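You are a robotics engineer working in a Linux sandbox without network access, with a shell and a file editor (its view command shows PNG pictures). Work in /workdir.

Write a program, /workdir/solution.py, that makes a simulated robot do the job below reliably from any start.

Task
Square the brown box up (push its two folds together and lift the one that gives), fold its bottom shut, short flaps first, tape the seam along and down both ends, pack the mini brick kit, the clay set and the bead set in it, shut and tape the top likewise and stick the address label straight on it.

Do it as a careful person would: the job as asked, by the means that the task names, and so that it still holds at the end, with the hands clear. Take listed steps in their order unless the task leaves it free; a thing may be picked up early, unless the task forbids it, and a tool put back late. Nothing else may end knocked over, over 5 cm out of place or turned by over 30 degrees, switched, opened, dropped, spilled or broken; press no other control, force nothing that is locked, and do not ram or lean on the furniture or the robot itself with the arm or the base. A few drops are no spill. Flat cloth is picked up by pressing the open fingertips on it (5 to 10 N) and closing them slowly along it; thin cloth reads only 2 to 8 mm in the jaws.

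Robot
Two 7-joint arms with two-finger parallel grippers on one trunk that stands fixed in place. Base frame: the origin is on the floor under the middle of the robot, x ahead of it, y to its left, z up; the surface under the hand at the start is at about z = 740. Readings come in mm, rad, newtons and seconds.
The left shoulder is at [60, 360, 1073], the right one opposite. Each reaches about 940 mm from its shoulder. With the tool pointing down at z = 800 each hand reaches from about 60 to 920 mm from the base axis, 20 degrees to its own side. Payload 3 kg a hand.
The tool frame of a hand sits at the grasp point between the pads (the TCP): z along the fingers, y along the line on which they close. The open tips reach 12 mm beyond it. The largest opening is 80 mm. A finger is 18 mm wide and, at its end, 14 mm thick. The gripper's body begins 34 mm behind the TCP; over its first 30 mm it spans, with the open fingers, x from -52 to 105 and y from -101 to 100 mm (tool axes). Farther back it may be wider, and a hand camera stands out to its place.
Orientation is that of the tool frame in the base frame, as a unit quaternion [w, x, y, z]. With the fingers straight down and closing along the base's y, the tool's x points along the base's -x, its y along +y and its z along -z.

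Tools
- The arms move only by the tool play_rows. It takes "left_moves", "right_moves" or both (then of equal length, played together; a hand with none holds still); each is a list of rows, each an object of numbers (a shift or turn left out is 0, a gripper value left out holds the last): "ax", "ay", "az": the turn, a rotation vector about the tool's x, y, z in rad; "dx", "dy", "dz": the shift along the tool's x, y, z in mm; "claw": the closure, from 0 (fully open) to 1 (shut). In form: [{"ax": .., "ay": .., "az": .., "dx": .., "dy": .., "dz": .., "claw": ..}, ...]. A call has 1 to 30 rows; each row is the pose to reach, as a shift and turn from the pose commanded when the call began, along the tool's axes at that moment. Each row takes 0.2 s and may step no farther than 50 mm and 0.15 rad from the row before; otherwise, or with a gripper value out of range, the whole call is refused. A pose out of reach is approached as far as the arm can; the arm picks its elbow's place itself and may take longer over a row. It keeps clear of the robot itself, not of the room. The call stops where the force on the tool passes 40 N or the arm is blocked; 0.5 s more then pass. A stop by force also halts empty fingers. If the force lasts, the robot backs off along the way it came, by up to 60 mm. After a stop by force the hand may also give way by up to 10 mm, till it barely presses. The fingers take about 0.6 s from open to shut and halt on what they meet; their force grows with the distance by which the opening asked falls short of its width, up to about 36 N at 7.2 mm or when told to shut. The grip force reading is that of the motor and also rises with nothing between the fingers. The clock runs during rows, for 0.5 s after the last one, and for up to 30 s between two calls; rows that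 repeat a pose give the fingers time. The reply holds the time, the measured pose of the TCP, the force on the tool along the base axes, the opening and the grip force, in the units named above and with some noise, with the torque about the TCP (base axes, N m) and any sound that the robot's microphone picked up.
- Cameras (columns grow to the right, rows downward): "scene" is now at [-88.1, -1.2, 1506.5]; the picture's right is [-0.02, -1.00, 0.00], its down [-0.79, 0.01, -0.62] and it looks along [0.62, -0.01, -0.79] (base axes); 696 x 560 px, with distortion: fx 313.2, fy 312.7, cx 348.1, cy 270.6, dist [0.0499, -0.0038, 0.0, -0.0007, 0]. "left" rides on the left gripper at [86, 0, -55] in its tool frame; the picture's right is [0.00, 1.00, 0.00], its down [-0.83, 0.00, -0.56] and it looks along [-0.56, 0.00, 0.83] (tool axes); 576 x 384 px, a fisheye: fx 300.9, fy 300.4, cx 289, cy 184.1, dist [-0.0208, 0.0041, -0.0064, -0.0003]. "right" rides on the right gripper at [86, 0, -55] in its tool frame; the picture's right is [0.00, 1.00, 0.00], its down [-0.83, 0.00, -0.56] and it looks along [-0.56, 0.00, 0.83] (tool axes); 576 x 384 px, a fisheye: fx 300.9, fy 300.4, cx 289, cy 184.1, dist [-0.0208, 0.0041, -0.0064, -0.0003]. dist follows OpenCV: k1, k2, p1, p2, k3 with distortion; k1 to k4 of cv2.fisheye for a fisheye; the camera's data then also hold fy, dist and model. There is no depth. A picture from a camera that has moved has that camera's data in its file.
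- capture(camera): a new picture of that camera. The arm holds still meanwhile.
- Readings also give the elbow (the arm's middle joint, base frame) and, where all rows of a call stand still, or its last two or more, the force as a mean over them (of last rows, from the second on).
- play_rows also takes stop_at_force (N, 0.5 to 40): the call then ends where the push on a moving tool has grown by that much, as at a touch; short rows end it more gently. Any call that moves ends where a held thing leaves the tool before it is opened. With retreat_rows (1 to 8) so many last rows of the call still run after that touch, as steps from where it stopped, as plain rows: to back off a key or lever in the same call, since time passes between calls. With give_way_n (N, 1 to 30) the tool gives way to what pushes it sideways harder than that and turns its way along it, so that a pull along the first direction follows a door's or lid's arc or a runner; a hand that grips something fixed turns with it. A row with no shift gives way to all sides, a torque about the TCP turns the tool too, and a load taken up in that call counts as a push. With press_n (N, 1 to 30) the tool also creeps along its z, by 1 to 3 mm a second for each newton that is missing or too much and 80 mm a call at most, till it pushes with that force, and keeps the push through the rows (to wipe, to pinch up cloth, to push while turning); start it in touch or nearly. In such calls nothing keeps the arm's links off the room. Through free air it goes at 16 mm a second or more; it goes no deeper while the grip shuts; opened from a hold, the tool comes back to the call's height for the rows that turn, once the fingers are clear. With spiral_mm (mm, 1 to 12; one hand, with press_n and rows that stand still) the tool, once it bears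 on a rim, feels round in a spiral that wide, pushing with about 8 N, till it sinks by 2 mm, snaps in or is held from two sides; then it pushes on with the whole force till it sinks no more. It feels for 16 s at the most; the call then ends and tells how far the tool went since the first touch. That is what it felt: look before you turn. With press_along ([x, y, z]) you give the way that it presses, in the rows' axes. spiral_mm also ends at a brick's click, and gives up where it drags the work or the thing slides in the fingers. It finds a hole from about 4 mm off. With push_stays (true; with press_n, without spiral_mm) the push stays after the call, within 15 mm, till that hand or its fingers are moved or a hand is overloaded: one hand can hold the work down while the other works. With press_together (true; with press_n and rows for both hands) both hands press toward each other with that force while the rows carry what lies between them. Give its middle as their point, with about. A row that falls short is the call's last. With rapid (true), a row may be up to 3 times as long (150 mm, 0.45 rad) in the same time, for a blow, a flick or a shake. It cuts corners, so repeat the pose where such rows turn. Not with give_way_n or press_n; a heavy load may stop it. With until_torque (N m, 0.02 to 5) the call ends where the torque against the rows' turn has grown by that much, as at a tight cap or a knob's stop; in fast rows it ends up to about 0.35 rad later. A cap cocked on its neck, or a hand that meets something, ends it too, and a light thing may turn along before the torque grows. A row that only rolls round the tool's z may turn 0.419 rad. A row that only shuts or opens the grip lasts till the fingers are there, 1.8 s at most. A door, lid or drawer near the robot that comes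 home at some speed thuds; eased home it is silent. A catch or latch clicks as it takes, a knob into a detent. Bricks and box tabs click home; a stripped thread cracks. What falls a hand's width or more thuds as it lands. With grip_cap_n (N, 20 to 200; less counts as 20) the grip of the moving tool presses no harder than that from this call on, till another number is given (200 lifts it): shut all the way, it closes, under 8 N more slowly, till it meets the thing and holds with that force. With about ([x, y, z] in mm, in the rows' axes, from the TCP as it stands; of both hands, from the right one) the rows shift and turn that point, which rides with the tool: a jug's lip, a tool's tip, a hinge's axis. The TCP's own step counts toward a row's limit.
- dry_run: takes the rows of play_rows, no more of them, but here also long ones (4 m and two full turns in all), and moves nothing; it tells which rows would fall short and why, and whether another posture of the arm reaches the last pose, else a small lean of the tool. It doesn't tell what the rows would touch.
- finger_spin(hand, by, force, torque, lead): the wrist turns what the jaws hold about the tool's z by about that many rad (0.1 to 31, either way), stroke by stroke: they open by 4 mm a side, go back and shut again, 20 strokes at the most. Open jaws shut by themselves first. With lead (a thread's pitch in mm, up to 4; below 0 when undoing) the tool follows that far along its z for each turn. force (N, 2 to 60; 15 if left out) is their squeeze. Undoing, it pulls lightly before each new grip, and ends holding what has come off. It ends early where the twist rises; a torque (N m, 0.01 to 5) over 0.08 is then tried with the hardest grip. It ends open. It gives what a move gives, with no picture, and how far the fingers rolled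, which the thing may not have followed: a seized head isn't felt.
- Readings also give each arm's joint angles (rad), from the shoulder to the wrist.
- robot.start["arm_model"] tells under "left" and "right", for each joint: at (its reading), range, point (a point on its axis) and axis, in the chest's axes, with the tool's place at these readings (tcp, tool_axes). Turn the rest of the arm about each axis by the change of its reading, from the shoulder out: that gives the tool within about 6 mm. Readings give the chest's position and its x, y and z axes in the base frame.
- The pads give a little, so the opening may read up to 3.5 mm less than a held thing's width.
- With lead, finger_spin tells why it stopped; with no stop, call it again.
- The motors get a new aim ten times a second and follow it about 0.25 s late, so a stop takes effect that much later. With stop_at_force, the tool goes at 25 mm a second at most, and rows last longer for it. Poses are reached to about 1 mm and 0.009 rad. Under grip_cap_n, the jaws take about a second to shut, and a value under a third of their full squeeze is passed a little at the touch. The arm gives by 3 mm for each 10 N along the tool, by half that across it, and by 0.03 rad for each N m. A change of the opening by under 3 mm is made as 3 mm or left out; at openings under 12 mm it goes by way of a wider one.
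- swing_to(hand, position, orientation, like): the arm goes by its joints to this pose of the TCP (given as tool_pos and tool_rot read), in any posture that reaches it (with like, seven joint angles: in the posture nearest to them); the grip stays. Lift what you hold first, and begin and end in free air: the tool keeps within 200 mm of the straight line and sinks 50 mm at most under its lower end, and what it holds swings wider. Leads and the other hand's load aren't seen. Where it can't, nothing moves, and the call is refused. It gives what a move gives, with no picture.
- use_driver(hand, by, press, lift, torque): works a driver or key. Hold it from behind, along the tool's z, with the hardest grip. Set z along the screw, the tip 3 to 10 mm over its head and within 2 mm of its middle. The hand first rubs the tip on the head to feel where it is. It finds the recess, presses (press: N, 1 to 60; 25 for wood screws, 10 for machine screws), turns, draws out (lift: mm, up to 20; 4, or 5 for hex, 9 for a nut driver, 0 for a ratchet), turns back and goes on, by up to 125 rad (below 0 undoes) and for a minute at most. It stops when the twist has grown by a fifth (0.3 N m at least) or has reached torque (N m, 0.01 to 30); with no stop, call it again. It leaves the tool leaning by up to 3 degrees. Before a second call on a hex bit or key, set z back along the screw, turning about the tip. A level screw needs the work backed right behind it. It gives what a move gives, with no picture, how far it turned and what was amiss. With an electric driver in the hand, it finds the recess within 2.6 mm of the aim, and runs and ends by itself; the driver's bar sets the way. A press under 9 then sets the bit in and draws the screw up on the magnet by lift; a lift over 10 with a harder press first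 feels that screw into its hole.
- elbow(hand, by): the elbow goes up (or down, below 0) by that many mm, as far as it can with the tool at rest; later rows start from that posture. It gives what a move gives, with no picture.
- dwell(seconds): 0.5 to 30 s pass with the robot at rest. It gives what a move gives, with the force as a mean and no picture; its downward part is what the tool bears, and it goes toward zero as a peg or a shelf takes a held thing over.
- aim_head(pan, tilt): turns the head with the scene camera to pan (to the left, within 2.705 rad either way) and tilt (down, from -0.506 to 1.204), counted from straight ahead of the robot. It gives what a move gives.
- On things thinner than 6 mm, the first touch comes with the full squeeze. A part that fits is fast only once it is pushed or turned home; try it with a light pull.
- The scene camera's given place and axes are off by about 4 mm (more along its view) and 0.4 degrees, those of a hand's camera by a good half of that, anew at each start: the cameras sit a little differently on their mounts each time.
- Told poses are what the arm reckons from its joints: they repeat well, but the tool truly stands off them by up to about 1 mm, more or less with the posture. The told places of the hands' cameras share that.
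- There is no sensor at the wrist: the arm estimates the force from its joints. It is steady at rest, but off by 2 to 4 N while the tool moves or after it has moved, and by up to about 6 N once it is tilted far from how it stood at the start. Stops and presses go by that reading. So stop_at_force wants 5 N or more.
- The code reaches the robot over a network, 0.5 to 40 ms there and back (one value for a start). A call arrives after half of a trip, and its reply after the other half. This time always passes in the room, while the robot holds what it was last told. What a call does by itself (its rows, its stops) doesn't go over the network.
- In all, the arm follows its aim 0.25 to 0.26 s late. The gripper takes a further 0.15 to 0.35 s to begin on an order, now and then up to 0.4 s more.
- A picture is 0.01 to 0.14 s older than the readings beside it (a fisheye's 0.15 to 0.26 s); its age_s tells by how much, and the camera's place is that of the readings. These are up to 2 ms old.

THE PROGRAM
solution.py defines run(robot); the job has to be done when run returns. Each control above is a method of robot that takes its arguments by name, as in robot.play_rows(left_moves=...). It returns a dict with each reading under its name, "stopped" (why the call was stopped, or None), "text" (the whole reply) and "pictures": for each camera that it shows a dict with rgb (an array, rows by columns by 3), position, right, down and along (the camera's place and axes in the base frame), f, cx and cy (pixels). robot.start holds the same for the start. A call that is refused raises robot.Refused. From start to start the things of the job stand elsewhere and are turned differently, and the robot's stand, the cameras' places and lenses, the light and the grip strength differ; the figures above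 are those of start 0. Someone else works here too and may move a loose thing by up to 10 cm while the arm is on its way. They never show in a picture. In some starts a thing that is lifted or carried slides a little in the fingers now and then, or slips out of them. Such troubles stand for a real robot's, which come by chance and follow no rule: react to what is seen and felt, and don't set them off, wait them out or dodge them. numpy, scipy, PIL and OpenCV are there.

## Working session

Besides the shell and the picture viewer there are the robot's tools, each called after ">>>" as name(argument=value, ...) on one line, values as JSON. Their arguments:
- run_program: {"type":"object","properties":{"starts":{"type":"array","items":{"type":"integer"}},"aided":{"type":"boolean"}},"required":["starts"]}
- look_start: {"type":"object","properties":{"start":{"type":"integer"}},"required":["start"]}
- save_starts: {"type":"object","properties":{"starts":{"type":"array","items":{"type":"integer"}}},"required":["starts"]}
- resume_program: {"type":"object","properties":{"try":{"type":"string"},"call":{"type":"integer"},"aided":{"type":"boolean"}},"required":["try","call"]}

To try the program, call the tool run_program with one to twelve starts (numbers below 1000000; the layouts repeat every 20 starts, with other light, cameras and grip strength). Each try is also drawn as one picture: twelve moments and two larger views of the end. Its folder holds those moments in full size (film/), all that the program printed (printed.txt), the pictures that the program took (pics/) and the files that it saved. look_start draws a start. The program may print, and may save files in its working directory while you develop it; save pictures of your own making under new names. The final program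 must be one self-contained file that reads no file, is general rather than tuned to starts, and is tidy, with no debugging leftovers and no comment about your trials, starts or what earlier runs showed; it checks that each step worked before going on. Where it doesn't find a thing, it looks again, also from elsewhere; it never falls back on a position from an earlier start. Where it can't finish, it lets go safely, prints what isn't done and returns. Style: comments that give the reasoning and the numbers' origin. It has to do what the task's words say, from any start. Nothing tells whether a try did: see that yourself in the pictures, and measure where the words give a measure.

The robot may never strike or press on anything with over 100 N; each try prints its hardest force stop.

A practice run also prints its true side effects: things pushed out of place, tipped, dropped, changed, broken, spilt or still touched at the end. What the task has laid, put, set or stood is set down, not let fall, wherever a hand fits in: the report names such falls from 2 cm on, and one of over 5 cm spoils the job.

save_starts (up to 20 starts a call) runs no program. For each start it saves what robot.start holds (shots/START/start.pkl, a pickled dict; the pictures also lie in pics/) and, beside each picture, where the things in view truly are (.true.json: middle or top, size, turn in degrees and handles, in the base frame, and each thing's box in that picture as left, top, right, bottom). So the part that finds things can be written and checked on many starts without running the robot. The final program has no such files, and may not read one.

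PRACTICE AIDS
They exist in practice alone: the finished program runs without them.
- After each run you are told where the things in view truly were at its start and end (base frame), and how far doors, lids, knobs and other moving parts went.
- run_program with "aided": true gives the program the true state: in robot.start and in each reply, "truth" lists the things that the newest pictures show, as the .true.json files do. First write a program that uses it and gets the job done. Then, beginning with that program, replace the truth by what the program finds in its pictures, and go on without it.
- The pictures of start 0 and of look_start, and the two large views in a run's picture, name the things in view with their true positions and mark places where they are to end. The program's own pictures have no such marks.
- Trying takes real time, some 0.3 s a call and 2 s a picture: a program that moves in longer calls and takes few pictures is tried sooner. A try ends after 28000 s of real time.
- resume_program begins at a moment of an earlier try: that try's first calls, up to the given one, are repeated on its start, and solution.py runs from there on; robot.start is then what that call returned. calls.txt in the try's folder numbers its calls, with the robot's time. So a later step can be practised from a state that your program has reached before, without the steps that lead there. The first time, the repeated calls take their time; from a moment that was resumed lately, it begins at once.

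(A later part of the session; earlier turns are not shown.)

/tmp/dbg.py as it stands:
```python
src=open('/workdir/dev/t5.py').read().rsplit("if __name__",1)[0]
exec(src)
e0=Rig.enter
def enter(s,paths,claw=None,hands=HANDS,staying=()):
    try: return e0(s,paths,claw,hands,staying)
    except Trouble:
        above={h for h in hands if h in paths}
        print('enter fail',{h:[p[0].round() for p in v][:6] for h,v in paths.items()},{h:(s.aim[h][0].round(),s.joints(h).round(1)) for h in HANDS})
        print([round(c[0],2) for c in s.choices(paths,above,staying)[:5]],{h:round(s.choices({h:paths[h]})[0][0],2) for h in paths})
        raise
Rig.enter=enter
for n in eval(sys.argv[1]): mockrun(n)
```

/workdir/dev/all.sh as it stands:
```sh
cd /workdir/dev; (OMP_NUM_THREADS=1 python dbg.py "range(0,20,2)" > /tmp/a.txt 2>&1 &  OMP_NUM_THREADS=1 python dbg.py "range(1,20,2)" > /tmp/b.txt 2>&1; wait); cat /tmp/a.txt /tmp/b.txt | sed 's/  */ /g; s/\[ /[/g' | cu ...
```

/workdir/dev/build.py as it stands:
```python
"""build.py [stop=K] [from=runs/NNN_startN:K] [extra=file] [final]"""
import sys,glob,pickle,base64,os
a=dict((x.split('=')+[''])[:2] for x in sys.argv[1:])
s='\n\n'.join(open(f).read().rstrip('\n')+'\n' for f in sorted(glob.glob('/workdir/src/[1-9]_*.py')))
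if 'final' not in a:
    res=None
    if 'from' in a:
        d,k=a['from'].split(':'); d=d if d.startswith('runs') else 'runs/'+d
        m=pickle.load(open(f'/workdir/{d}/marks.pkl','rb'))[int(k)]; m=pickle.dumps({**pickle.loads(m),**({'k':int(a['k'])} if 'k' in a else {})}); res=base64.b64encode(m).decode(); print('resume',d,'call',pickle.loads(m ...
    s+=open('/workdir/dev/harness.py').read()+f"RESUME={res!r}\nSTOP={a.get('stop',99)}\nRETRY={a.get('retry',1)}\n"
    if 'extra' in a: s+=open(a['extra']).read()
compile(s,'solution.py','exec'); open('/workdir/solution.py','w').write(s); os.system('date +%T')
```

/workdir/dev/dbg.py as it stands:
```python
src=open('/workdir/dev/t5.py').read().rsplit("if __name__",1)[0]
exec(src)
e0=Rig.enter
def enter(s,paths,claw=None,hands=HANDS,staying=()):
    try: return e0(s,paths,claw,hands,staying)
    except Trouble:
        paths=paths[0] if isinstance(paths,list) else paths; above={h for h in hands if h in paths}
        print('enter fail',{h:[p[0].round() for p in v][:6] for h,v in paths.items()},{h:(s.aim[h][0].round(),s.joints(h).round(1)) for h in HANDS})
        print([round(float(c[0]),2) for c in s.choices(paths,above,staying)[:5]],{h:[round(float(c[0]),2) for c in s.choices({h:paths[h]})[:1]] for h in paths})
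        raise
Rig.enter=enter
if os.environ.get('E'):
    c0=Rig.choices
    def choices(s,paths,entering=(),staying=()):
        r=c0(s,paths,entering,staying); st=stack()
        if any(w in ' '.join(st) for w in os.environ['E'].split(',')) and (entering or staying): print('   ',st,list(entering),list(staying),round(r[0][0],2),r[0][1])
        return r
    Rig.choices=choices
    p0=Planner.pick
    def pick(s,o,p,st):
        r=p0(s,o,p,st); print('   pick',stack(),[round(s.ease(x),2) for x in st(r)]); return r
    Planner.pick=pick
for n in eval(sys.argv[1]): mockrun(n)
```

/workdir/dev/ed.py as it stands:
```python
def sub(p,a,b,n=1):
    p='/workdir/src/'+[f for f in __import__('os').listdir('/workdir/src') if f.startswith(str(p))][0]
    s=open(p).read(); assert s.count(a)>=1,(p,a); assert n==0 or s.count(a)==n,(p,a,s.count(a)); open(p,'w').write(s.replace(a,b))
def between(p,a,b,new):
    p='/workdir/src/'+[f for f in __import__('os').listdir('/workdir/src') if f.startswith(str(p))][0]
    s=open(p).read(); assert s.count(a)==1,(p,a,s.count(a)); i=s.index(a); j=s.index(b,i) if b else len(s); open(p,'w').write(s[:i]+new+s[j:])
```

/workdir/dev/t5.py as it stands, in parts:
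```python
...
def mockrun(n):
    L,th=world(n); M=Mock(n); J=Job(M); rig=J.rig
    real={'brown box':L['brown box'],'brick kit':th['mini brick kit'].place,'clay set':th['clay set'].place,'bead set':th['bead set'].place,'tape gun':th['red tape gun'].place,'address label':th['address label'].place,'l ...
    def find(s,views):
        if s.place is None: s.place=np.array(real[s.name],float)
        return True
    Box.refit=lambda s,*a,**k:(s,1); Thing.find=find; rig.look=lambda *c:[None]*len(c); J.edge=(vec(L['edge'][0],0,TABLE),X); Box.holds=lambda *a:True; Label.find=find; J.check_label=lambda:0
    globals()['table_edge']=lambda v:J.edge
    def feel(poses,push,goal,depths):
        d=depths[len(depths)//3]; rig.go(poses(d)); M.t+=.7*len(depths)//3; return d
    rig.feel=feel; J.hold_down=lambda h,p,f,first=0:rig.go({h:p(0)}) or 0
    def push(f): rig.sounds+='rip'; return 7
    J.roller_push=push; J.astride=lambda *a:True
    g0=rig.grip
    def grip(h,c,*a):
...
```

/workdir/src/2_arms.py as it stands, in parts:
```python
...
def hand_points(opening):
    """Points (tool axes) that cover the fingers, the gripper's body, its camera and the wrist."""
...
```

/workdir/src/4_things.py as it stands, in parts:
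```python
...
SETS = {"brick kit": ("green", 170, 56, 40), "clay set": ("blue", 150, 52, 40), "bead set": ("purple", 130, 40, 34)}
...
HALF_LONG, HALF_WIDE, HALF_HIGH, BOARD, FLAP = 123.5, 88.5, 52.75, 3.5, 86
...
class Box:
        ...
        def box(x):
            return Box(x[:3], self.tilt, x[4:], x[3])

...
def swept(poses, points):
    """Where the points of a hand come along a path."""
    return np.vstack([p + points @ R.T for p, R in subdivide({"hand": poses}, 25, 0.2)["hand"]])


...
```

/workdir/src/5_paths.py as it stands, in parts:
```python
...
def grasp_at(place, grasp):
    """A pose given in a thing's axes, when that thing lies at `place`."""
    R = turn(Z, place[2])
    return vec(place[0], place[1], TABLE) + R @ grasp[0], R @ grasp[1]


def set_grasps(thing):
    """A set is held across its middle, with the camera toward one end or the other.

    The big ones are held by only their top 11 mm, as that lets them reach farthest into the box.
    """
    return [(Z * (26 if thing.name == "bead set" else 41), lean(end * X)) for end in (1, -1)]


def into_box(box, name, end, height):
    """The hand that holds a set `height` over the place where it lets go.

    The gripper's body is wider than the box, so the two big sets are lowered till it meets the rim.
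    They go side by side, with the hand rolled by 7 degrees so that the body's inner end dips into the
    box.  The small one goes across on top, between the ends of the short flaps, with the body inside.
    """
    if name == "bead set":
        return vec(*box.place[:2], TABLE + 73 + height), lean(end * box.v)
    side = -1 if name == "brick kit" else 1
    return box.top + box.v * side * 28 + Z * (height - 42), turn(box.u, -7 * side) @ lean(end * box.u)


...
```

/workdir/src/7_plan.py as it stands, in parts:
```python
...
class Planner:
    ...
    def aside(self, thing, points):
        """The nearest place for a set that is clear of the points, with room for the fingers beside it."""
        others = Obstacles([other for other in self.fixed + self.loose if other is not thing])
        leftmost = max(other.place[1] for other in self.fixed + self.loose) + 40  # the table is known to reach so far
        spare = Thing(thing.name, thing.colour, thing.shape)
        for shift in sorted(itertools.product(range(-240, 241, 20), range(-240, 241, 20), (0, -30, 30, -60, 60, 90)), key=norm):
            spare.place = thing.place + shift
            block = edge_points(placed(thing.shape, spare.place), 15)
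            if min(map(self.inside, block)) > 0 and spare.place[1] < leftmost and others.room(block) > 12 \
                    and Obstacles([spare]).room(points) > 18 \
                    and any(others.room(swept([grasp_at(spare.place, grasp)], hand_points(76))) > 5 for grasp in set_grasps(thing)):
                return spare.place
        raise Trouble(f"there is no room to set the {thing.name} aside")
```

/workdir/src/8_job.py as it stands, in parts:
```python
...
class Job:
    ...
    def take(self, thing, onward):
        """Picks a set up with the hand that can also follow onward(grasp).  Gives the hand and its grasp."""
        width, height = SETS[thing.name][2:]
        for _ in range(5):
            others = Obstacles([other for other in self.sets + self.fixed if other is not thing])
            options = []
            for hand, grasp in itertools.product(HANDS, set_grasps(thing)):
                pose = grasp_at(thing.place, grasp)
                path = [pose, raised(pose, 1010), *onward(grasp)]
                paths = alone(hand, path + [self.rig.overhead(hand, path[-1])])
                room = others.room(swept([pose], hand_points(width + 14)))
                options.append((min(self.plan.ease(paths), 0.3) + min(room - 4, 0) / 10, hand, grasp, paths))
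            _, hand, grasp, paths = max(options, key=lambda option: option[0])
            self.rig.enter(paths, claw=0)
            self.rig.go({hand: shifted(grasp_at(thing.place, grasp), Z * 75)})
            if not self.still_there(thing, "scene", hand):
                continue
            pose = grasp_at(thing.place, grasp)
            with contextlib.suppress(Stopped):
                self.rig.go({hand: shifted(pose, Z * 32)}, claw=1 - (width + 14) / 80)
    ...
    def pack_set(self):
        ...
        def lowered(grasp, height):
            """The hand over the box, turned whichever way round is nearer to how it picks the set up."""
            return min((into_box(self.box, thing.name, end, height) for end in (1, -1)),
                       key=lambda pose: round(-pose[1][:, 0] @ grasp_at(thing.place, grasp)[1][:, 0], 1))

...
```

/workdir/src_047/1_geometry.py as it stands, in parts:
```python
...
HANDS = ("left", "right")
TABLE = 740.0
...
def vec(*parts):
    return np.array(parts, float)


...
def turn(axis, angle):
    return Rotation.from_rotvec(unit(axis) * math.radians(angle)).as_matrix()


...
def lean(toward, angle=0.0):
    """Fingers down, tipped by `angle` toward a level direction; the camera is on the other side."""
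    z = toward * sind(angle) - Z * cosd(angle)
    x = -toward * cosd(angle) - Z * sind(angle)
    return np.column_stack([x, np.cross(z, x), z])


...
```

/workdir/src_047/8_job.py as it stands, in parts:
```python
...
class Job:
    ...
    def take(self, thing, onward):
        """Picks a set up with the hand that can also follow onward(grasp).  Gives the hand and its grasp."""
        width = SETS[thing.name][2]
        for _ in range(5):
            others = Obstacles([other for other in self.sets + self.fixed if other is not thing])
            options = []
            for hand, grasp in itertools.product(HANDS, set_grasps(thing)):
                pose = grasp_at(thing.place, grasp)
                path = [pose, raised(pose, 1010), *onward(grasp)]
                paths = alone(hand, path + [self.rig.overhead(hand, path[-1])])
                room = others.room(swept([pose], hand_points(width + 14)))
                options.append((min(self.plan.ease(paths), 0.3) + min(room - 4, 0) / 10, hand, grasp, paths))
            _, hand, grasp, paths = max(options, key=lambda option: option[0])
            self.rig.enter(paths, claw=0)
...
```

```bash
cd /workdir; sed -i 's/Label.find=find; /Label.find=find; Label.gone=lambda *a:True; /' dev/t5.py; time bash dev/all.sh
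```

```text
 0 [440 -180 68] [480 -220 90] [430 -150 68] brL clL(room -1) beR | sim 598s swings 22 cpu 15
 2 clL slide[-15. 30. 0.] [440 -180 68] [480 -140 90] [430 -150 68] brR clL beR | sim 638s swings 29 cpu 17
 4 [470 -180 68] [500 -240 90] [470 -120 68] brL gap17=23 clL beR | sim 605s swings 25 cpu 14
 6 brR [440 -180 68] [460 -200 90] [430 -150 68] brR clL(room 3) beR(room 4) | sim 623s swings 31 cpu 21
 8 brL slide[-30. 0. 8.] [440 -180 68] [480 -180 90] [430 -150 68] brL clL beR(room -2) | sim 635s swings 26 cpu 16
10 [440 -180 68] [480 -180 90] [430 -150 68] brL clL(room 3) beL(room -9) | sim 599s swings 24 cpu 14
12 [440 -180 68] [460 -220 90] [430 -150 68] brL clL beR | sim 604s swings 25 cpu 16
14 [440 -180 68] [480 -160 90] [430 -150 68] brL clL beL(room -12) | sim 601s swings 20 cpu 14
16 slide[0. -15. 0.] [440 -180 68] [460 -180 90] [430 -150 68] brL clL(room 3) beR | sim 609s swings 22 cpu 16
18 slide[-30. 15. 16.] [450 -210 68] gap6=20 [500 -300 110] [440 -210 61] brR clL beL | sim 611s swings 23 cpu 40
 1 [440 -180 68] [480 -140 90] [450 -150 68] brR clL(room 4) beR | sim 603s swings 25 cpu 24
 3 slide[-15. 0. 0.] [440 -180 68] [480 -160 90] [430 -150 68] brR clL beL | sim 603s swings 20 cpu 15
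 5 slide[0. 30. 0.] [440 -180 68] [460 -180 90] [430 -150 68] brL clL(room 3) beL lim19=0.05 | sim 621s swings 28 cpu 16
 7 [440 -180 68] [480 -200 90] lim14=0.00 [430 -150 68] brR clL beL gap28=16 | sim 603s swings 27 cpu 15
 9 slide[0. -15. 8.] clL(room 3) slide[0. 0. 8.] [440 -180 68] [480 -180 90] [430 -150 68] brR clL beL | sim 652s swings 28 cpu 22
11 [440 -180 68] [480 -180 90] [430 -150 68] brL clL beR | sim 594s swings 22 cpu 15
13 [440 -180 68] [480 -180 90] [430 -150 68] brL clL beR | sim 592s swings 22 cpu 23
15 [410 -150 68] [460 -160 90] [430 -180 61] brR clL(room -4) beL(room 3) lim20=0.06 | sim 601s swings 28 cpu 24
17 slide[-15. -15. 0.] [440 -180 68] [480 -180 90] [430 -150 68] brL clL(room 3) beR | sim 619s swings 27 cpu 15
19 [440 -180 68] [480 -180 90] [430 -150 68] brL clL beR(room -12) | sim 602s swings 22 cpu 15
real	3m3.984s
user	5m54.620s
sys	0m6.540s
```

```bash
cd /workdir; PYTHONPATH=dev python - <<'E'
from ed import *
between(5,'def set_grasps(thing):','def into_box','''def set_grasp(thing, place, end, others):
    """How a set at `place` is held across its middle, with the camera toward one end; and the room that leaves.

    The big ones are held by only their top 11 mm, as that lets them reach farthest into the box.  The
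    hand is rolled a little where that keeps its body off a neighbour.
    """
    width, height = SETS[thing.name][2:]
    grasps = [(Z * up, turn(X, roll) @ lean(end * X)) for up in (26, 35, 41) if up >= height - 8 + 9 * (width > 45)
              and up <= height + 1 for roll in (0, 6, -6)]
    rooms = [min(others.room(swept([grasp_at(place, grasp)], hand_points(width + 14))), 5) for grasp in grasps]
    return grasps[np.argmax(rooms)], max(rooms)


''')
sub(5,'''    width, height = SETS[thing.name][2:]
    grasps = [(Z * up, turn(X, roll) @ lean(end * X)) for up in (26, 35, 41) if up >= height - 8 + 9 * (width > 45)
              and up <= height + 1 for roll in (0, 6, -6)]
''','''    width = SETS[thing.name][2]
    grasps = [(Z * up, turn(X, roll) @ lean(end * X))
              for up in ((26, 35) if thing.name == "bead set" else (41,)) for roll in (0, 6, -6)]
''')
sub(5,'def into_box(box, name, end, height):','def into_box(box, name, grasp, end, height):')
sub(5,'''        return vec(*box.place[:2], TABLE + 73 + height), lean(end * box.v)''','''        return vec(*box.place[:2], TABLE + 2 * BOARD + 40 + height) + grasp[0], lean(end * box.v)''')
sub(8,'into_box(self.box, thing.name, end, height)','into_box(self.box, thing.name, grasp, end, height)')
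sub(8,'''            for hand, grasp in itertools.product(HANDS, set_grasps(thing)):
''','''            for hand, end in itertools.product(HANDS, (1, -1)):
                grasp, room = set_grasp(thing, thing.place, end, others)
''')
sub(8,'''                room = others.room(swept([pose], hand_points(width + 14)))
''','')
sub(7,'''                    and any(others.room(swept([grasp_at(spare.place, grasp)], hand_points(76))) > 5 for grasp in set_grasps(thing)):
''','''                    and all(set_grasp(thing, spare.place, end, others)[1] >= 5 for end in (1, -1)):
''')
E
time bash dev/all.sh
```

```text
 0 [440 -180 68] [480 -220 90] [430 -150 68] brL clL(room 2) beR | sim 598s swings 22 cpu 14
 2 clL slide[-15. 30. 0.] [440 -180 68] [480 -140 90] [430 -150 68] brR clL beR | sim 642s swings 30 cpu 16
 4 [470 -180 68] [500 -240 90] [470 -120 68] brL gap17=23 clL beR | sim 605s swings 25 cpu 14
 6 brR [440 -180 68] [460 -200 90] [430 -150 68] brR clR beR | sim 626s swings 32 cpu 20
 8 brL slide[-30. 0. 8.] [440 -180 68] [480 -180 90] [430 -150 68] brL clL beL | sim 632s swings 26 cpu 16
10 [440 -180 68] [480 -180 90] [430 -150 68] brL clL beL(room 3) | sim 599s swings 24 cpu 14
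12 [440 -180 68] [460 -220 90] [430 -150 68] brL clL beR | sim 604s swings 25 cpu 14
14 [440 -180 68] [480 -160 90] [430 -150 68] brL clL beL(room 4) | sim 601s swings 20 cpu 14
16 slide[0. -15. 0.] [440 -180 68] [460 -180 90] [430 -150 68] brL clL beR | sim 609s swings 22 cpu 15
18 slide[-30. 15. 16.] [450 -210 68] gap6=20 [500 -300 110] [440 -210 61] brR clL beL | sim 611s swings 23 cpu 38
 1 [440 -180 68] [480 -140 90] [450 -150 68] brR clL beR | sim 604s swings 25 cpu 23
 3 slide[-15. 0. 0.] [440 -180 68] [480 -160 90] [430 -150 68] brR clL beL | sim 603s swings 20 cpu 14
 5 slide[0. 30. 0.] [440 -180 68] [460 -180 90] [430 -150 68] brL clL beL lim19=0.05 | sim 621s swings 28 cpu 15
 7 [440 -180 68] [480 -200 90] lim14=0.00 [430 -150 68] brR clL beL gap28=16 | sim 603s swings 27 cpu 14
 9 slide[0. -15. 8.] clL slide[0. 0. 8.] [440 -180 68] [480 -180 90] [430 -150 68] brR clL beL | sim 651s swings 27 cpu 20
11 [440 -180 68] [480 -180 90] [430 -150 68] brL clL beR | sim 594s swings 22 cpu 14
13 [440 -180 68] [480 -180 90] [430 -150 68] brL clL beR | sim 592s swings 22 cpu 22
15 [410 -150 68] [460 -160 90] [430 -180 61] brR clR(room -1) beL lim20=0.04 | sim 602s swings 28 cpu 23
17 slide[-15. -15. 0.] [440 -180 68] [480 -180 90] [430 -150 68] brL clL beR | sim 619s swings 27 cpu 15
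19 [440 -180 68] [480 -180 90] [430 -150 68] brL clL beR(room -1) | sim 604s swings 24 cpu 15
real	2m55.572s
user	5m40.950s
sys	0m5.892s
```

```bash
cd /workdir; python dev/build.py
```

```text
02:29:21
```

>>> run_program(starts=[20,21,23,26,28,30,34,58], aided=true)

```text
start 20: the program ran to its end; ended at 711 s after 611 calls; force stops 0; side effects: none; picture: runs/048_start20/film.png
truly, at the start (base frame, mm): brown box middle [470.0, -155.0, 742.0], turned -90.0 degrees; mini brick kit middle [347.0, 144.0, 760.0], turned 100.0 degrees; brown box inside top [425.0, -155.0, 828.0], turned -90.0 degrees; clay set middle [611.0, 2.0, 760.0], turned -175.0 degrees; bead set middle [677.0, -171.0, 757.0], turned 130.0 degrees; address label middle [570.0, 120.0, 815.0], turned -90.0 degrees; label feeder middle [596.0, 120.0, 777.0], turned -90.0 degrees; brown box back top flap middle [564.0, -325.0, 752.0], turned to 0.0 degrees (shut 90.0, open 0.0); brown box back wall middle [470.0, -325.0, 752.0], turned to 178.0 degrees (shut 90.0, open 0.0); brown box front top flap middle [564.0, -155.0, 742.0], turned to 0.0 degrees (shut 90.0, open 0.0); brown box back bottom flap middle [376.0, -325.0, 752.0], turned to 0.0 degrees (shut 90.0, open 0.0); brown box left top flap middle [560.0, -120.0, 749.0], turned to 0.0 degrees (shut 90.0, open 0.0); brown box left wall middle [470.0, -120.0, 749.0], turned to 2.0 degrees (shut 90.0, open 0.0); brown box front bottom flap middle [376.0, -155.0, 742.0], turned to 0.0 degrees (shut 90.0, open 0.0); brown box left bottom flap middle [380.0, -120.0, 749.0], turned to 0.0 degrees (shut 90.0, open 0.0); box leaflet middle [869.0, -260.0, 873.0], turned -90.0 degrees
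truly, at the end (base frame, mm): brown box middle [503.0, -187.0, 792.0], turned -114.0 degrees; address label middle [570.0, 120.0, 815.0], turned -90.0 degrees; brown box front top flap middle [463.0, -170.0, 843.0], turned to 90.2 degrees (shut 90.0, open 0.0); brown box right top flap middle [390.0, -226.0, 839.0], turned to 90.0 degrees (shut 90.0, open 0.0); brown box back top flap middle [382.0, -139.0, 843.0], turned to 90.3 degrees (shut 90.0, open 0.0); brown box left top flap middle [455.0, -83.0, 839.0], turned to 90.0 degrees (shut 90.0, open 0.0); brown box right wall middle [373.0, -266.0, 792.0], turned to 88.5 degrees (shut 90.0, open 0.0); brown box left wall middle [471.0, -43.0, 792.0], turned to 88.5 degrees (shut 90.0, open 0.0); brown box back wall middle [342.0, -121.0, 792.0], turned to 91.5 degrees (shut 90.0, open 0.0)
truly, parts that move: brown box back top flap turns from 90 (shut) to 0 (open) degrees: 0 at the start, -82.6 to 90.3 on the way, 90.3 at the end; brown box back wall turns from 90 (shut) to 0 (open) degrees: 178 at the start, 45.3 to 178 on the way, 91.5 at the end; brown box front top flap turns from 90 (shut) to 0 (open) degrees: 0 at the start, -90.4 to 90.5 on the way, 90.2 at the end; brown box back bottom flap turns from 90 (shut) to 0 (open) degrees: 0 at the start, 0 to 90.4 on the way, 90 at the end; brown box left top flap turns from 90 (shut) to 0 (open) degrees: 0 at the start, 0 to 121.7 on the way, 90 at the end; brown box left wall turns from 90 (shut) to 0 (open) degrees: 2 at the start, 2 to 134.7 on the way, 88.5 at the end; brown box front bottom flap turns from 90 (shut) to 0 (open) degrees: 0 at the start, 0 to 90.4 on the way, 90 at the end; brown box left bottom flap turns from 90 (shut) to 0 (open) degrees: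 0 at the start, 0 to 164.7 on the way, 89.7 at the end
[27 return_gun call 538] Could not put the tape gun back: stopped in row 14 (right hand): the held thing left the tool; the commanded pose is now the measured one.
Could not put the tape gun back: the tape gun was not found.
Could not put the tape gun back: the tape gun was not found.
Not done: put the tape gun back; stick the label on; press the label on.

start 21: the program ran to its end; ended at 763 s after 614 calls; force stops 0; side effects: none; picture: runs/048_start21/film.png
truly, at the start (base frame, mm): brown box middle [470.0, -105.0, 742.0], turned -90.0 degrees; mini brick kit middle [340.0, 155.0, 760.0], turned -90.0 degrees; brown box inside top [425.0, -105.0, 828.0], turned -90.0 degrees; clay set middle [461.0, 236.0, 760.0], turned 102.0 degrees; bead set middle [687.0, -248.0, 757.0], turned -170.0 degrees; address label middle [570.0, 170.0, 815.0], turned -90.0 degrees; label feeder middle [596.0, 170.0, 777.0], turned -90.0 degrees; brown box back wall middle [470.0, -275.0, 752.0], turned to 178.0 degrees (shut 90.0, open 0.0); brown box back bottom flap middle [376.0, -275.0, 752.0], turned to 0.0 degrees (shut 90.0, open 0.0); brown box back top flap middle [564.0, -275.0, 752.0], turned to 0.0 degrees (shut 90.0, open 0.0); brown box left wall middle [470.0, -70.0, 749.0], turned to 2.0 degrees (shut 90.0, open 0.0); brown box front bottom flap middle [376.0, -105.0, 742.0], turned to 0.0 degrees (shut 90.0, open 0.0); brown box front top flap middle [564.0, -105.0, 742.0], turned to 0.0 degrees (shut 90.0, open 0.0); brown box left bottom flap middle [380.0, -70.0, 749.0], turned to 0.0 degrees (shut 90.0, open 0.0); brown box left top flap middle [560.0, -70.0, 749.0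], turned to 0.0 degrees (shut 90.0, open 0.0); red tape gun middle [479.0, -546.0, 769.0], turned 10.0 degrees
truly, at the end (base frame, mm): brown box middle [525.0, -183.0, 792.0], turned -112.0 degrees; address label middle [408.0, -139.0, 845.0], turned 159.0 degrees; brown box left top flap middle [474.0, -80.0, 839.0], turned to 89.9 degrees (shut 90.0, open 0.0); brown box right top flap middle [413.0, -225.0, 839.0], turned to 89.9 degrees (shut 90.0, open 0.0); brown box left wall middle [489.0, -39.0, 792.0], turned to 88.6 degrees (shut 90.0, open 0.0); brown box front top flap middle [485.0, -167.0, 843.0], turned to 90.2 degrees (shut 90.0, open 0.0); brown box right wall middle [398.0, -265.0, 792.0], turned to 88.6 degrees (shut 90.0, open 0.0); label feeder middle [596.0, 170.0, 777.0], turned -90.0 degrees; brown box back top flap middle [402.0, -138.0, 843.0], turned to 90.2 degrees (shut 90.0, open 0.0); red tape gun middle [481.0, -542.0, 769.0], turned 11.0 degrees; brown box back wall middle [362.0, -122.0, 792.0], turned to 91.4 degrees (shut 90.0, open 0.0)
truly, parts that move: brown box back wall turns from 90 (shut) to 0 (open) degrees: 178 at the start, 45 to 178 on the way, 91.4 at the end; brown box back bottom flap turns from 90 (shut) to 0 (open) degrees: 0 at the start, 0 to 90.5 on the way, 90 at the end; brown box back top flap turns from 90 (shut) to 0 (open) degrees: 0 at the start, -82.8 to 90.3 on the way, 90.2 at the end; brown box left wall turns from 90 (shut) to 0 (open) degrees: 2 at the start, 2 to 135 on the way, 88.6 at the end; brown box front bottom flap turns from 90 (shut) to 0 (open) degrees: 0 at the start, 0 to 90.4 on the way, 90 at the end; brown box front top flap turns from 90 (shut) to 0 (open) degrees: 0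 at the start, -105.6 to 90.5 on the way, 90.2 at the end; brown box left bottom flap turns from 90 (shut) to 0 (open) degrees: 0 at the start, 0 to 165.4 on the way, 89.7 at the end; brown box left top flap turns from 90 (shut) to 0 (open) degrees: 0 at the start, 0 to 121.7 on the way, 89.9 at the end
The box is packed, taped and labelled.

start 23: the program ran to its end; ended at 802 s after 642 calls; force stops 0; side effects: none; picture: runs/048_start23/film.png
truly, at the start (base frame, mm): brown box middle [483.0, -57.0, 742.0], turned -88.0 degrees; mini brick kit middle [353.0, 167.0, 760.0], turned 92.0 degrees; brown box inside top [439.0, -59.0, 828.0], turned -88.0 degrees; clay set middle [493.0, 230.0, 760.0], turned -121.0 degrees; bead set middle [692.0, -80.0, 757.0], turned 34.0 degrees; address label middle [640.0, 151.0, 815.0], turned -90.0 degrees; brown box back top flap middle [584.0, -223.0, 752.0], turned to 0.0 degrees (shut 90.0, open 0.0); brown box back wall middle [490.0, -227.0, 752.0], turned to 178.0 degrees (shut 90.0, open 0.0); box leaflet middle [892.0, -204.0, 873.0], turned -95.0 degrees; brown box front top flap middle [577.0, -53.0, 742.0], turned to 0.0 degrees (shut 90.0, open 0.0); brown box left top flap middle [572.0, -18.0, 749.0], turned to 0.0 degrees (shut 90.0, open 0.0); red tape gun middle [554.0, -445.0, 769.0], turned -8.0 degrees; label feeder middle [666.0, 151.0, 777.0], turned -90.0 degrees; brown box back bottom flap middle [397.0, -231.0, 752.0], turned to 0.0 degrees (shut 90.0, open 0.0); brown box left wall middle [482.0, -22.0, 749.0], turned to 2.0 degrees (shut 90.0, open 0.0); brown box front bottom flap middle [389.0, -61.0, 742.0], turned to 0.0 degrees (shut 90.0, open 0.0)
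truly, at the end (base frame, mm): brown box middle [513.0, -179.0, 792.0], turned -112.0 degrees; address label middle [394.0, -142.0, 845.0], turned 158.0 degrees; brown box left top flap middle [462.0, -76.0, 839.0], turned to 89.9 degrees (shut 90.0, open 0.0); brown box right top flap middle [402.0, -221.0, 839.0], turned to 89.9 degrees (shut 90.0, open 0.0); brown box left wall middle [477.0, -36.0, 792.0], turned to 88.6 degrees (shut 90.0, open 0.0); brown box front top flap middle [473.0, -163.0, 843.0], turned to 90.2 degrees (shut 90.0, open 0.0); brown box right wall middle [386.0, -262.0, 792.0], turned to 88.6 degrees (shut 90.0, open 0.0); brown box back top flap middle [390.0, -134.0, 843.0], turned to 90.2 degrees (shut 90.0, open 0.0); red tape gun middle [562.0, -441.0, 769.0], turned -8.0 degrees; label feeder middle [666.0, 151.0, 777.0], turned -90.0 degrees; brown box back wall middle [350.0, -118.0, 792.0], turned to 91.4 degrees (shut 90.0, open 0.0)
truly, parts that move: brown box back top flap turns from 90 (shut) to 0 (open) degrees: 0 at the start, -82.6 to 90.3 on the way, 90.2 at the end; brown box back wall turns from 90 (shut) to 0 (open) degrees: 178 at the start, 45.1 to 178 on the way, 91.4 at the end; brown box front top flap turns from 90 (shut) to 0 (open) degrees: 0 at the start, -112.4 to 90.4 on the way, 90.2 at the end; brown box left top flap turns from 90 (shut) to 0 (open) degrees: 0 at the start, 0 to 120.4 on the way, 89.9 at the end; brown box back bottom flap turns from 90 (shut) to 0 (open) degrees: 0 at the start, 0 to 90.5 on the way, 90 at the end; brown box left wall turns from 90 (shut) to 0 (open) degrees: 2 at the start, 2 to 134.9 on the way, 88.6 at the end; brown box front bottom flap turns from 90 (shut) to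 0 (open) degrees: 0 at the start, 0 to 90.5 on the way, 90 at the end; brown box left bottom flap turns from 90 (shut) to 0 (open) degrees: 0 at the start, 0 to 164.9 on the way, 89.7 at the end
The box is packed, taped and labelled.

start 26: the program ran to its end; ended at 898 s after 712 calls; force stops 0; side effects: none; picture: runs/048_start26/film.png
truly, at the start (base frame, mm): brown box middle [420.0, -155.0, 742.0], turned -90.0 degrees; mini brick kit middle [335.0, 29.0, 760.0], turned -177.0 degrees; brown box inside top [375.0, -155.0, 828.0], turned -90.0 degrees; clay set middle [396.0, 188.0, 760.0], turned 70.0 degrees; bead set middle [653.0, -159.0, 757.0], turned -51.0 degrees; address label middle [520.0, 120.0, 815.0], turned -90.0 degrees; label feeder middle [546.0, 120.0, 777.0], turned -90.0 degrees; brown box back top flap middle [514.0, -325.0, 752.0], turned to 0.0 degrees (shut 90.0, open 0.0); box leaflet middle [819.0, -260.0, 873.0], turned -90.0 degrees; brown box back wall middle [420.0, -325.0, 752.0], turned to 178.0 degrees (shut 90.0, open 0.0); brown box front top flap middle [514.0, -155.0, 742.0], turned to 0.0 degrees (shut 90.0, open 0.0); brown box left top flap middle [510.0, -120.0, 749.0], turned to 0.0 degrees (shut 90.0, open 0.0); brown box left wall middle [420.0, -120.0, 749.0], turned to 2.0 degrees (shut 90.0, open 0.0); brown box back bottom flap middle [326.0, -325.0, 752.0], turned to 0.0 degrees (shut 90.0, open 0.0); brown box front bottom flap middle [326.0, -155.0, 742.0], turned to 0.0 degrees (shut 90.0, open 0.0); brown box left bottom flap middle [330.0, -120.0, 749.0], turned to 0.0 degrees (shut 90.0, open 0.0)
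truly, at the end (base frame, mm): brown box middle [490.0, -175.0, 792.0], turned -108.0 degrees; address label middle [366.0, -144.0, 845.0], turned 162.0 degrees; brown box left top flap middle [433.0, -76.0, 839.0], turned to 89.9 degrees (shut 90.0, open 0.0); brown box right top flap middle [381.0, -225.0, 839.0], turned to 89.9 degrees (shut 90.0, open 0.0); brown box left wall middle [445.0, -35.0, 792.0], turned to 88.2 degrees (shut 90.0, open 0.0); label feeder middle [546.0, 120.0, 777.0], turned -90.0 degrees; brown box front top flap middle [449.0, -162.0, 843.0], turned to 90.2 degrees (shut 90.0, open 0.0); brown box right wall middle [369.0, -266.0, 792.0], turned to 88.2 degrees (shut 90.0, open 0.0); brown box back top flap middle [365.0, -139.0, 843.0], turned to 90.2 degrees (shut 90.0, open 0.0); red tape gun middle [431.0, -597.0, 769.0], turned 11.0 degrees; brown box back wall middle [324.0, -126.0, 792.0], turned to 91.8 degrees (shut 90.0, open 0.0)
truly, parts that move: brown box back top flap turns from 90 (shut) to 0 (open) degrees: 0 at the start, -82.7 to 90.3 on the way, 90.2 at the end; brown box back wall turns from 90 (shut) to 0 (open) degrees: 178 at the start, 45.2 to 178 on the way, 91.8 at the end; brown box front top flap turns from 90 (shut) to 0 (open) degrees: 0 at the start, -143.1 to 90.4 on the way, 90.2 at the end; brown box left top flap turns from 90 (shut) to 0 (open) degrees: 0 at the start, 0 to 118.9 on the way, 89.9 at the end; brown box left wall turns from 90 (shut) to 0 (open) degrees: 2 at the start, 2 to 134.8 on the way, 88.2 at the end; brown box back bottom flap turns from 90 (shut) to 0 (open) degrees: 0 at the start, 0 to 90.4 on the way, 90 at the end; brown box front bottom flap turns from 90 (shut) to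 0 (open) degrees: 0 at the start, 0 to 90.4 on the way, 90 at the end; brown box left bottom flap turns from 90 (shut) to 0 (open) degrees: 0 at the start, 0 to 164.2 on the way, 89.7 at the end
The box is packed, taped and labelled.

start 28: the program ran to its end; ended at 819 s after 666 calls; force stops 0; side effects: none; picture: runs/048_start28/film.png
truly, at the start (base frame, mm): brown box middle [471.0, -131.0, 742.0], turned -70.0 degrees; mini brick kit middle [467.0, 75.0, 760.0], turned -12.0 degrees; brown box inside top [429.0, -146.0, 828.0], turned -70.0 degrees; clay set middle [505.0, 243.0, 760.0], turned -63.0 degrees; bead set middle [757.0, -34.0, 757.0], turned -101.0 degrees; address label middle [634.0, 149.0, 815.0], turned -87.0 degrees; brown box back top flap middle [618.0, -257.0, 752.0], turned to 0.0 degrees (shut 90.0, open 0.0); label feeder middle [660.0, 150.0, 777.0], turned -87.0 degrees; brown box back wall middle [530.0, -290.0, 752.0], turned to 178.0 degrees (shut 90.0, open 0.0); red tape gun middle [634.0, -491.0, 769.0], turned 34.0 degrees; brown box front top flap middle [559.0, -98.0, 742.0], turned to 0.0 degrees (shut 90.0, open 0.0); brown box back bottom flap middle [442.0, -323.0, 752.0], turned to 0.0 degrees (shut 90.0, open 0.0); brown box left top flap middle [543.0, -66.0, 749.0], turned to 0.0 degrees (shut 90.0, open 0.0); box leaflet middle [939.0, -214.0, 873.0], turned -89.0 degrees; brown box left wall middle [458.0, -98.0, 749.0], turned to 2.0 degrees (shut 90.0, open 0.0); brown box front bottom flap middle [383.0, -163.0, 742.0], turned to 0.0 degrees (shut 90.0, open 0.0)
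truly, at the end (base frame, mm): brown box middle [509.0, -182.0, 792.0], turned -113.0 degrees; address label middle [387.0, -136.0, 845.0], turned 158.0 degrees; brown box left top flap middle [460.0, -78.0, 839.0], turned to 89.9 degrees (shut 90.0, open 0.0); brown box right top flap middle [397.0, -222.0, 839.0], turned to 89.9 degrees (shut 90.0, open 0.0); brown box left wall middle [476.0, -38.0, 792.0], turned to 88.6 degrees (shut 90.0, open 0.0); brown box front top flap middle [469.0, -165.0, 843.0], turned to 90.2 degrees (shut 90.0, open 0.0); brown box right wall middle [381.0, -262.0, 792.0], turned to 88.6 degrees (shut 90.0, open 0.0); brown box back top flap middle [387.0, -135.0, 843.0], turned to 90.2 degrees (shut 90.0, open 0.0); label feeder middle [660.0, 150.0, 777.0], turned -87.0 degrees; red tape gun middle [636.0, -487.0, 769.0], turned 35.0 degrees; brown box back wall middle [348.0, -118.0, 792.0], turned to 91.4 degrees (shut 90.0, open 0.0)
truly, parts that move: brown box back top flap turns from 90 (shut) to 0 (open) degrees: 0 at the start, -82.9 to 90.3 on the way, 90.2 at the end; brown box back wall turns from 90 (shut) to 0 (open) degrees: 178 at the start, 45.1 to 178 on the way, 91.4 at the end; brown box front top flap turns from 90 (shut) to 0 (open) degrees: 0 at the start, -81 to 90.5 on the way, 90.2 at the end; brown box back bottom flap turns from 90 (shut) to 0 (open) degrees: 0 at the start, 0 to 90.5 on the way, 90 at the end; brown box left top flap turns from 90 (shut) to 0 (open) degrees: 0 at the start, 0 to 120.5 on the way, 89.9 at the end; brown box left wall turns from 90 (shut) to 0 (open) degrees: 2 at the start, 2 to 134.9 on the way, 88.6 at the end; brown box front bottom flap turns from 90 (shut) to 0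 (open) degrees: 0 at the start, 0 to 90.5 on the way, 90 at the end; brown box left bottom flap turns from 90 (shut) to 0 (open) degrees: 0 at the start, 0 to 165.2 on the way, 89.8 at the end
The box is packed, taped and labelled.

start 30: the program ran to its end; ended at 581 s after 496 calls; force stops 3, the hardest at 44 N; side effects: clay set was let fall 3 cm into its place; picture: runs/048_start30/film.png
truly, at the start (base frame, mm): brown box middle [500.0, -140.0, 742.0], turned -76.0 degrees; mini brick kit middle [386.0, 194.0, 760.0], turned -88.0 degrees; brown box inside top [457.0, -151.0, 828.0], turned -76.0 degrees; clay set middle [489.0, 157.0, 760.0], turned -70.0 degrees; bead set middle [743.0, 2.0, 757.0], turned -94.0 degrees; address label middle [628.0, 214.0, 815.0], turned -103.0 degrees; label feeder middle [654.0, 208.0, 777.0], turned -103.0 degrees; brown box left wall middle [492.0, -106.0, 749.0], turned to 2.0 degrees (shut 90.0, open 0.0); brown box left bottom flap middle [404.0, -128.0, 749.0], turned to 0.0 degrees (shut 90.0, open 0.0); brown box left top flap middle [579.0, -83.0, 749.0], turned to 0.0 degrees (shut 90.0, open 0.0); brown box front bottom flap middle [409.0, -163.0, 742.0], turned to 0.0 degrees (shut 90.0, open 0.0); brown box back wall middle [542.0, -304.0, 752.0], turned to 178.0 degrees (shut 90.0, open 0.0); brown box front top flap middle [591.0, -116.0, 742.0], turned to 0.0 degrees (shut 90.0, open 0.0); brown box back bottom flap middle [451.0, -327.0, 752.0], turned to 0.0 degrees (shut 90.0, open 0.0); brown box back top flap middle [633.0, -281.0, 752.0], turned to 0.0 degrees (shut 90.0, open 0.0)
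truly, at the end (base frame, mm): brown box middle [517.0, -160.0, 792.0], turned -116.0 degrees; mini brick kit middle [427.0, -80.0, 798.0], turned -115.0 degrees; clay set middle [468.0, -144.0, 767.0], turned -117.0 degrees; bead set middle [425.0, -146.0, 810.0], turned -11.0 degrees; address label middle [628.0, 214.0, 815.0], turned -103.0 degrees; brown box left top flap middle [479.0, -40.0, 871.0], turned to 43.0 degrees (shut 90.0, open 0.0); brown box right top flap middle [400.0, -200.0, 863.0], turned to 56.4 degrees (shut 90.0, open 0.0); brown box front top flap middle [555.0, -179.0, 849.0], turned to -82.0 degrees (shut 90.0, open 0.0); brown box back top flap middle [321.0, -68.0, 851.0], turned to -81.0 degrees (shut 90.0, open 0.0); brown box left wall middle [491.0, -13.0, 793.0], turned to 88.8 degrees (shut 90.0, open 0.0); brown box right wall middle [385.0, -232.0, 793.0], turned to 88.9 degrees (shut 90.0, open 0.0); brown box back wall middle [359.0, -86.0, 793.0], turned to 91.1 degrees (shut 90.0, open 0.0); brown box left bottom flap middle [473.0, -52.0, 746.0], turned to 89.7 degrees (shut 90.0, open 0.0); brown box right bottom flap middle [403.0, -193.0, 746.0], turned to 89.7 degrees (shut 90.0, open 0.0); brown box front bottom flap middle [478.0, -141.0, 742.0], turned to 89.8 degrees (shut 90.0, open 0.0); brown box back bottom flap middle [398.0, -105.0, 742.0], turned to 89.7 degrees (shut 90.0, open 0.0)
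truly, parts that move: brown box left wall turns from 90 (shut) to 0 (open) degrees: 2 at the start, 2 to 135 on the way, 88.8 at the end; brown box left bottom flap turns from 90 (shut) to 0 (open) degrees: 0 at the start, 0 to 164.4 on the way, 89.7 at the end; brown box left top flap turns from 90 (shut) to 0 (open) degrees: 0 at the start, -1.4 to 78.6 on the way, 43 at the end; brown box front bottom flap turns from 90 (shut) to 0 (open) degrees: 0 at the start, 0 to 90.4 on the way, 89.8 at the end; brown box back wall turns from 90 (shut) to 0 (open) degrees: 178 at the start, 45 to 178 on the way, 91.1 at the end; brown box front top flap turns from 90 (shut) to 0 (open) degrees: 0 at the start, -82.9 to 0.8 on the way, -82 at the end; brown box back bottom flap turns from 90 (shut) to 0 (open) degrees: 0 at the start, 0 to 90.5 on the way, 89.7 at the end; brown box back top flap turns from 90 (shut) to 0 (open) degrees: 0 at the start, -82.5 to 7.6 on the way, -81 at the end
[20 fold_short_flaps call 418] Could not fold the top's short flaps: stopped in row 20 (left hand): the force on the tool passed its limit at 44 N (the readings are from after the stop); the commanded pose is now the measured one.
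[20 fold_short_flaps call 452] Could not fold the top's short flaps: stopped in row 20 (left hand): the force on the tool passed its limit at 44 N (the readings are from after the stop); the commanded pose is now the measured one.
[20 fold_short_flaps call 486] Could not fold the top's short flaps: stopped in row 20 (left hand): the force on the tool passed its limit at 43 N (the readings are from after the stop); the commanded pose is now the measured one.
Not done: fold the top's short flaps; shut and tape the top; put the tape gun back; stick the label on; press the label on.

start 34: the program ran to its end; ended at 962 s after 819 calls; force stops 5, the hardest at 43 N; side effects: none; picture: runs/048_start34/film.png
truly, at the start (base frame, mm): brown box middle [549.0, -15.0, 742.0], turned -64.0 degrees; mini brick kit middle [418.0, 356.0, 760.0], turned -161.0 degrees; brown box inside top [509.0, -35.0, 828.0], turned -64.0 degrees; clay set middle [454.0, 195.0, 760.0], turned -158.0 degrees; bead set middle [729.0, 137.0, 757.0], turned -4.0 degrees; address label middle [692.0, 251.0, 815.0], turned -87.0 degrees; brown box left bottom flap middle [453.0, -23.0, 749.0], turned to 0.0 degrees (shut 90.0, open 0.0); brown box front bottom flap middle [465.0, -56.0, 742.0], turned to 0.0 degrees (shut 90.0, open 0.0); brown box left wall middle [534.0, 16.0, 749.0], turned to 2.0 degrees (shut 90.0, open 0.0); brown box back bottom flap middle [540.0, -209.0, 752.0], turned to 0.0 degrees (shut 90.0, open 0.0); brown box back wall middle [624.0, -168.0, 752.0], turned to 178.0 degrees (shut 90.0, open 0.0); brown box left top flap middle [615.0, 56.0, 749.0], turned to 0.0 degrees (shut 90.0, open 0.0); brown box front top flap middle [633.0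, 26.0, 742.0], turned to 0.0 degrees (shut 90.0, open 0.0); brown box back top flap middle [708.0, -126.0, 752.0], turned to 0.0 degrees (shut 90.0, open 0.0); label feeder middle [717.0, 252.0, 777.0], turned -87.0 degrees
truly, at the end (base frame, mm): brown box middle [506.0, -175.0, 792.0], turned -112.0 degrees; address label middle [378.0, -131.0, 845.0], turned 158.0 degrees; brown box left top flap middle [455.0, -72.0, 839.0], turned to 89.9 degrees (shut 90.0, open 0.0); brown box right top flap middle [393.0, -217.0, 839.0], turned to 89.9 degrees (shut 90.0, open 0.0); brown box left wall middle [470.0, -31.0, 792.0], turned to 88.1 degrees (shut 90.0, open 0.0); brown box front top flap middle [466.0, -158.0, 843.0], turned to 90.2 degrees (shut 90.0, open 0.0); brown box right wall middle [378.0, -257.0, 792.0], turned to 88.1 degrees (shut 90.0, open 0.0); brown box back top flap middle [383.0, -130.0, 843.0], turned to 90.2 degrees (shut 90.0, open 0.0); red tape gun middle [599.0, -435.0, 769.0], turned 20.0 degrees; brown box back wall middle [343.0, -114.0, 792.0], turned to 91.9 degrees (shut 90.0, open 0.0)
truly, parts that move: brown box left bottom flap turns from 90 (shut) to 0 (open) degrees: 0 at the start, 0 to 164.3 on the way, 89.7 at the end; brown box front bottom flap turns from 90 (shut) to 0 (open) degrees: 0 at the start, 0 to 90.4 on the way, 90 at the end; brown box left wall turns from 90 (shut) to 0 (open) degrees: 2 at the start, 2 to 134.7 on the way, 88.1 at the end; brown box back bottom flap turns from 90 (shut) to 0 (open) degrees: 0 at the start, -0.1 to 90.4 on the way, 90 at the end; brown box back wall turns from 90 (shut) to 0 (open) degrees: 178 at the start, 45.3 to 178 on the way, 91.9 at the end; brown box left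 top flap turns from 90 (shut) to 0 (open) degrees: 0 at the start, -0.6 to 120.8 on the way, 89.9 at the end; brown box front top flap turns from 90 (shut) to 0 (open) degrees: 0 at the start, -81.1 to 90.4 on the way, 90.2 at the end; brown box back top flap turns from 90 (shut) to 0 (open) degrees: 0 at the start, -82.6 to 90.3 on the way, 90.2 at the end
[2 open_up call 34] Could not square the box up: stopped in row 14 (left hand): the force on the tool passed its limit at 43 N (the readings are from after the stop); the commanded pose is now the measured one.
[16 splay call 356] Could not open its top wide: stopped in row 8 (left hand): the force on the tool passed its limit at 40 N (the readings are from after the stop); the commanded pose is now the measured one.
[19 pack_set call 474] Could not pack the bead set: the bead set is not seen in the box.
[19 pack_set call 557] Could not pack the bead set: the bead set is not seen in the box.
The box is packed, taped and labelled.

start 58: the program ran to its end; ended at 266 s after 232 calls; force stops 0; side effects: none; picture: runs/048_start58/film.png
truly, at the start (base frame, mm): brown box middle [394.0, -231.0, 742.0], turned -86.0 degrees; mini brick kit middle [315.0, 156.0, 760.0], turned -86.0 degrees; brown box inside top [349.0, -234.0, 828.0], turned -86.0 degrees; clay set middle [414.0, 227.0, 760.0], turned 109.0 degrees; bead set middle [642.0, -90.0, 757.0], turned 178.0 degrees; address label middle [437.0, 12.0, 815.0], turned -104.0 degrees; brown box back top flap middle [499.0, -394.0, 752.0], turned to 0.0 degrees (shut 90.0, open 0.0); label feeder middle [463.0, 6.0, 777.0], turned -104.0 degrees; brown box back wall middle [405.0, -400.0, 752.0], turned to 178.0 degrees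 (shut 90.0, open 0.0); brown box front top flap middle [487.0, -224.0, 742.0], turned to 0.0 degrees (shut 90.0, open 0.0); brown box left top flap middle [481.0, -190.0, 749.0], turned to 0.0 degrees (shut 90.0, open 0.0); brown box left wall middle [391.0, -196.0, 749.0], turned to 2.0 degrees (shut 90.0, open 0.0); red tape gun middle [463.0, -612.0, 769.0], turned 25.0 degrees; brown box back bottom flap middle [312.0, -406.0, 752.0], turned to 0.0 degrees (shut 90.0, open 0.0); brown box front bottom flap middle [300.0, -237.0, 742.0], turned to 0.0 degrees (shut 90.0, open 0.0); brown box left bottom flap middle [302.0, -202.0, 749.0], turned to 0.0 degrees (shut 90.0, open 0.0)
truly, at the end (base frame, mm): brown box middle [315.0, -145.0, 876.0], turned -109.0 degrees; mini brick kit middle [315.0, 156.0, 760.0], turned -86.0 degrees; brown box inside top [397.0, -173.0, 921.0], turned -109.0 degrees; clay set middle [414.0, 227.0, 760.0], turned 109.0 degrees; bead set middle [642.0, -90.0, 757.0], turned 178.0 degrees; address label middle [437.0, 12.0, 815.0], turned -104.0 degrees; brown box back bottom flap middle [444.0, -197.0, 953.0], turned to 53.5 degrees (shut 90.0, open 0.0); brown box front bottom flap middle [348.0, -156.0, 953.0], turned to 53.5 degrees (shut 90.0, open 0.0); brown box right bottom flap middle [371.0, -252.0, 921.0], turned to 93.5 degrees (shut 90.0, open 0.0); brown box left bottom flap middle [420.0, -102.0, 919.0], turned to 95.0 degrees (shut 90.0, open 0.0); brown box back wall middle [477.0, -208.0, 876.0], turned to 92.3 degrees (shut 90.0, open 0.0); brown box right wall middle [356.0, -292.0, 876.0], turned to 87.7 degrees (shut 90.0, open 0.0); brown box left wall middle [436.0, -62.0, 876.0], turned to 87.7 degrees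 (shut 90.0, open 0.0); brown box back top flap middle [475.0, -208.0, 783.0], turned to 2.1 degrees (shut 90.0, open 0.0); brown box right top flap middle [356.0, -292.0, 787.0], turned to -0.0 degrees (shut 90.0, open 0.0); brown box left top flap middle [436.0, -62.0, 787.0], turned to 1.2 degrees (shut 90.0, open 0.0)
truly, parts that move: brown box back top flap turns from 90 (shut) to 0 (open) degrees: 0 at the start, 0 to 6.2 on the way, 2.1 at the end; brown box back wall turns from 90 (shut) to 0 (open) degrees: 178 at the start, 45.1 to 178 on the way, 92.3 at the end; brown box front top flap turns from 90 (shut) to 0 (open) degrees: 0 at the start, -0.2 to 0.6 on the way, 0.2 at the end; brown box left top flap turns from 90 (shut) to 0 (open) degrees: 0 at the start, 0 to 6.5 on the way, 1.2 at the end; brown box left wall turns from 90 (shut) to 0 (open) degrees: 2 at the start, 2 to 134.9 on the way, 87.7 at the end; brown box back bottom flap turns from 90 (shut) to 0 (open) degrees: 0 at the start, 0 to 90.4 on the way, 53.5 at the end; brown box front bottom flap turns from 90 (shut) to 0 (open) degrees: 0 at the start, 0 to 90.4 on the way, 53.5 at the end; brown box left bottom flap turns from 90 (shut) to 0 (open) degrees: 0 at the start, 0 to 167.5 on the way, 95 at the end
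[8 start_tape call 161] Could not shut and tape the bottom: stopped in row 13 (right hand): the held thing left the tool; the commanded pose is now the measured one.
Could not shut and tape the bottom: the tape gun was not found.
Could not shut and tape the bottom: the tape gun was not found.
Not done: shut and tape the bottom; put the tape gun back; lay the box down; stand it up; draw it near; open its top wide; pack the brick kit; pack the clay set; pack the bead set; fold the top's short flaps; shut and tape the top; put the tape gun back; stick the label on; press the label on.
```

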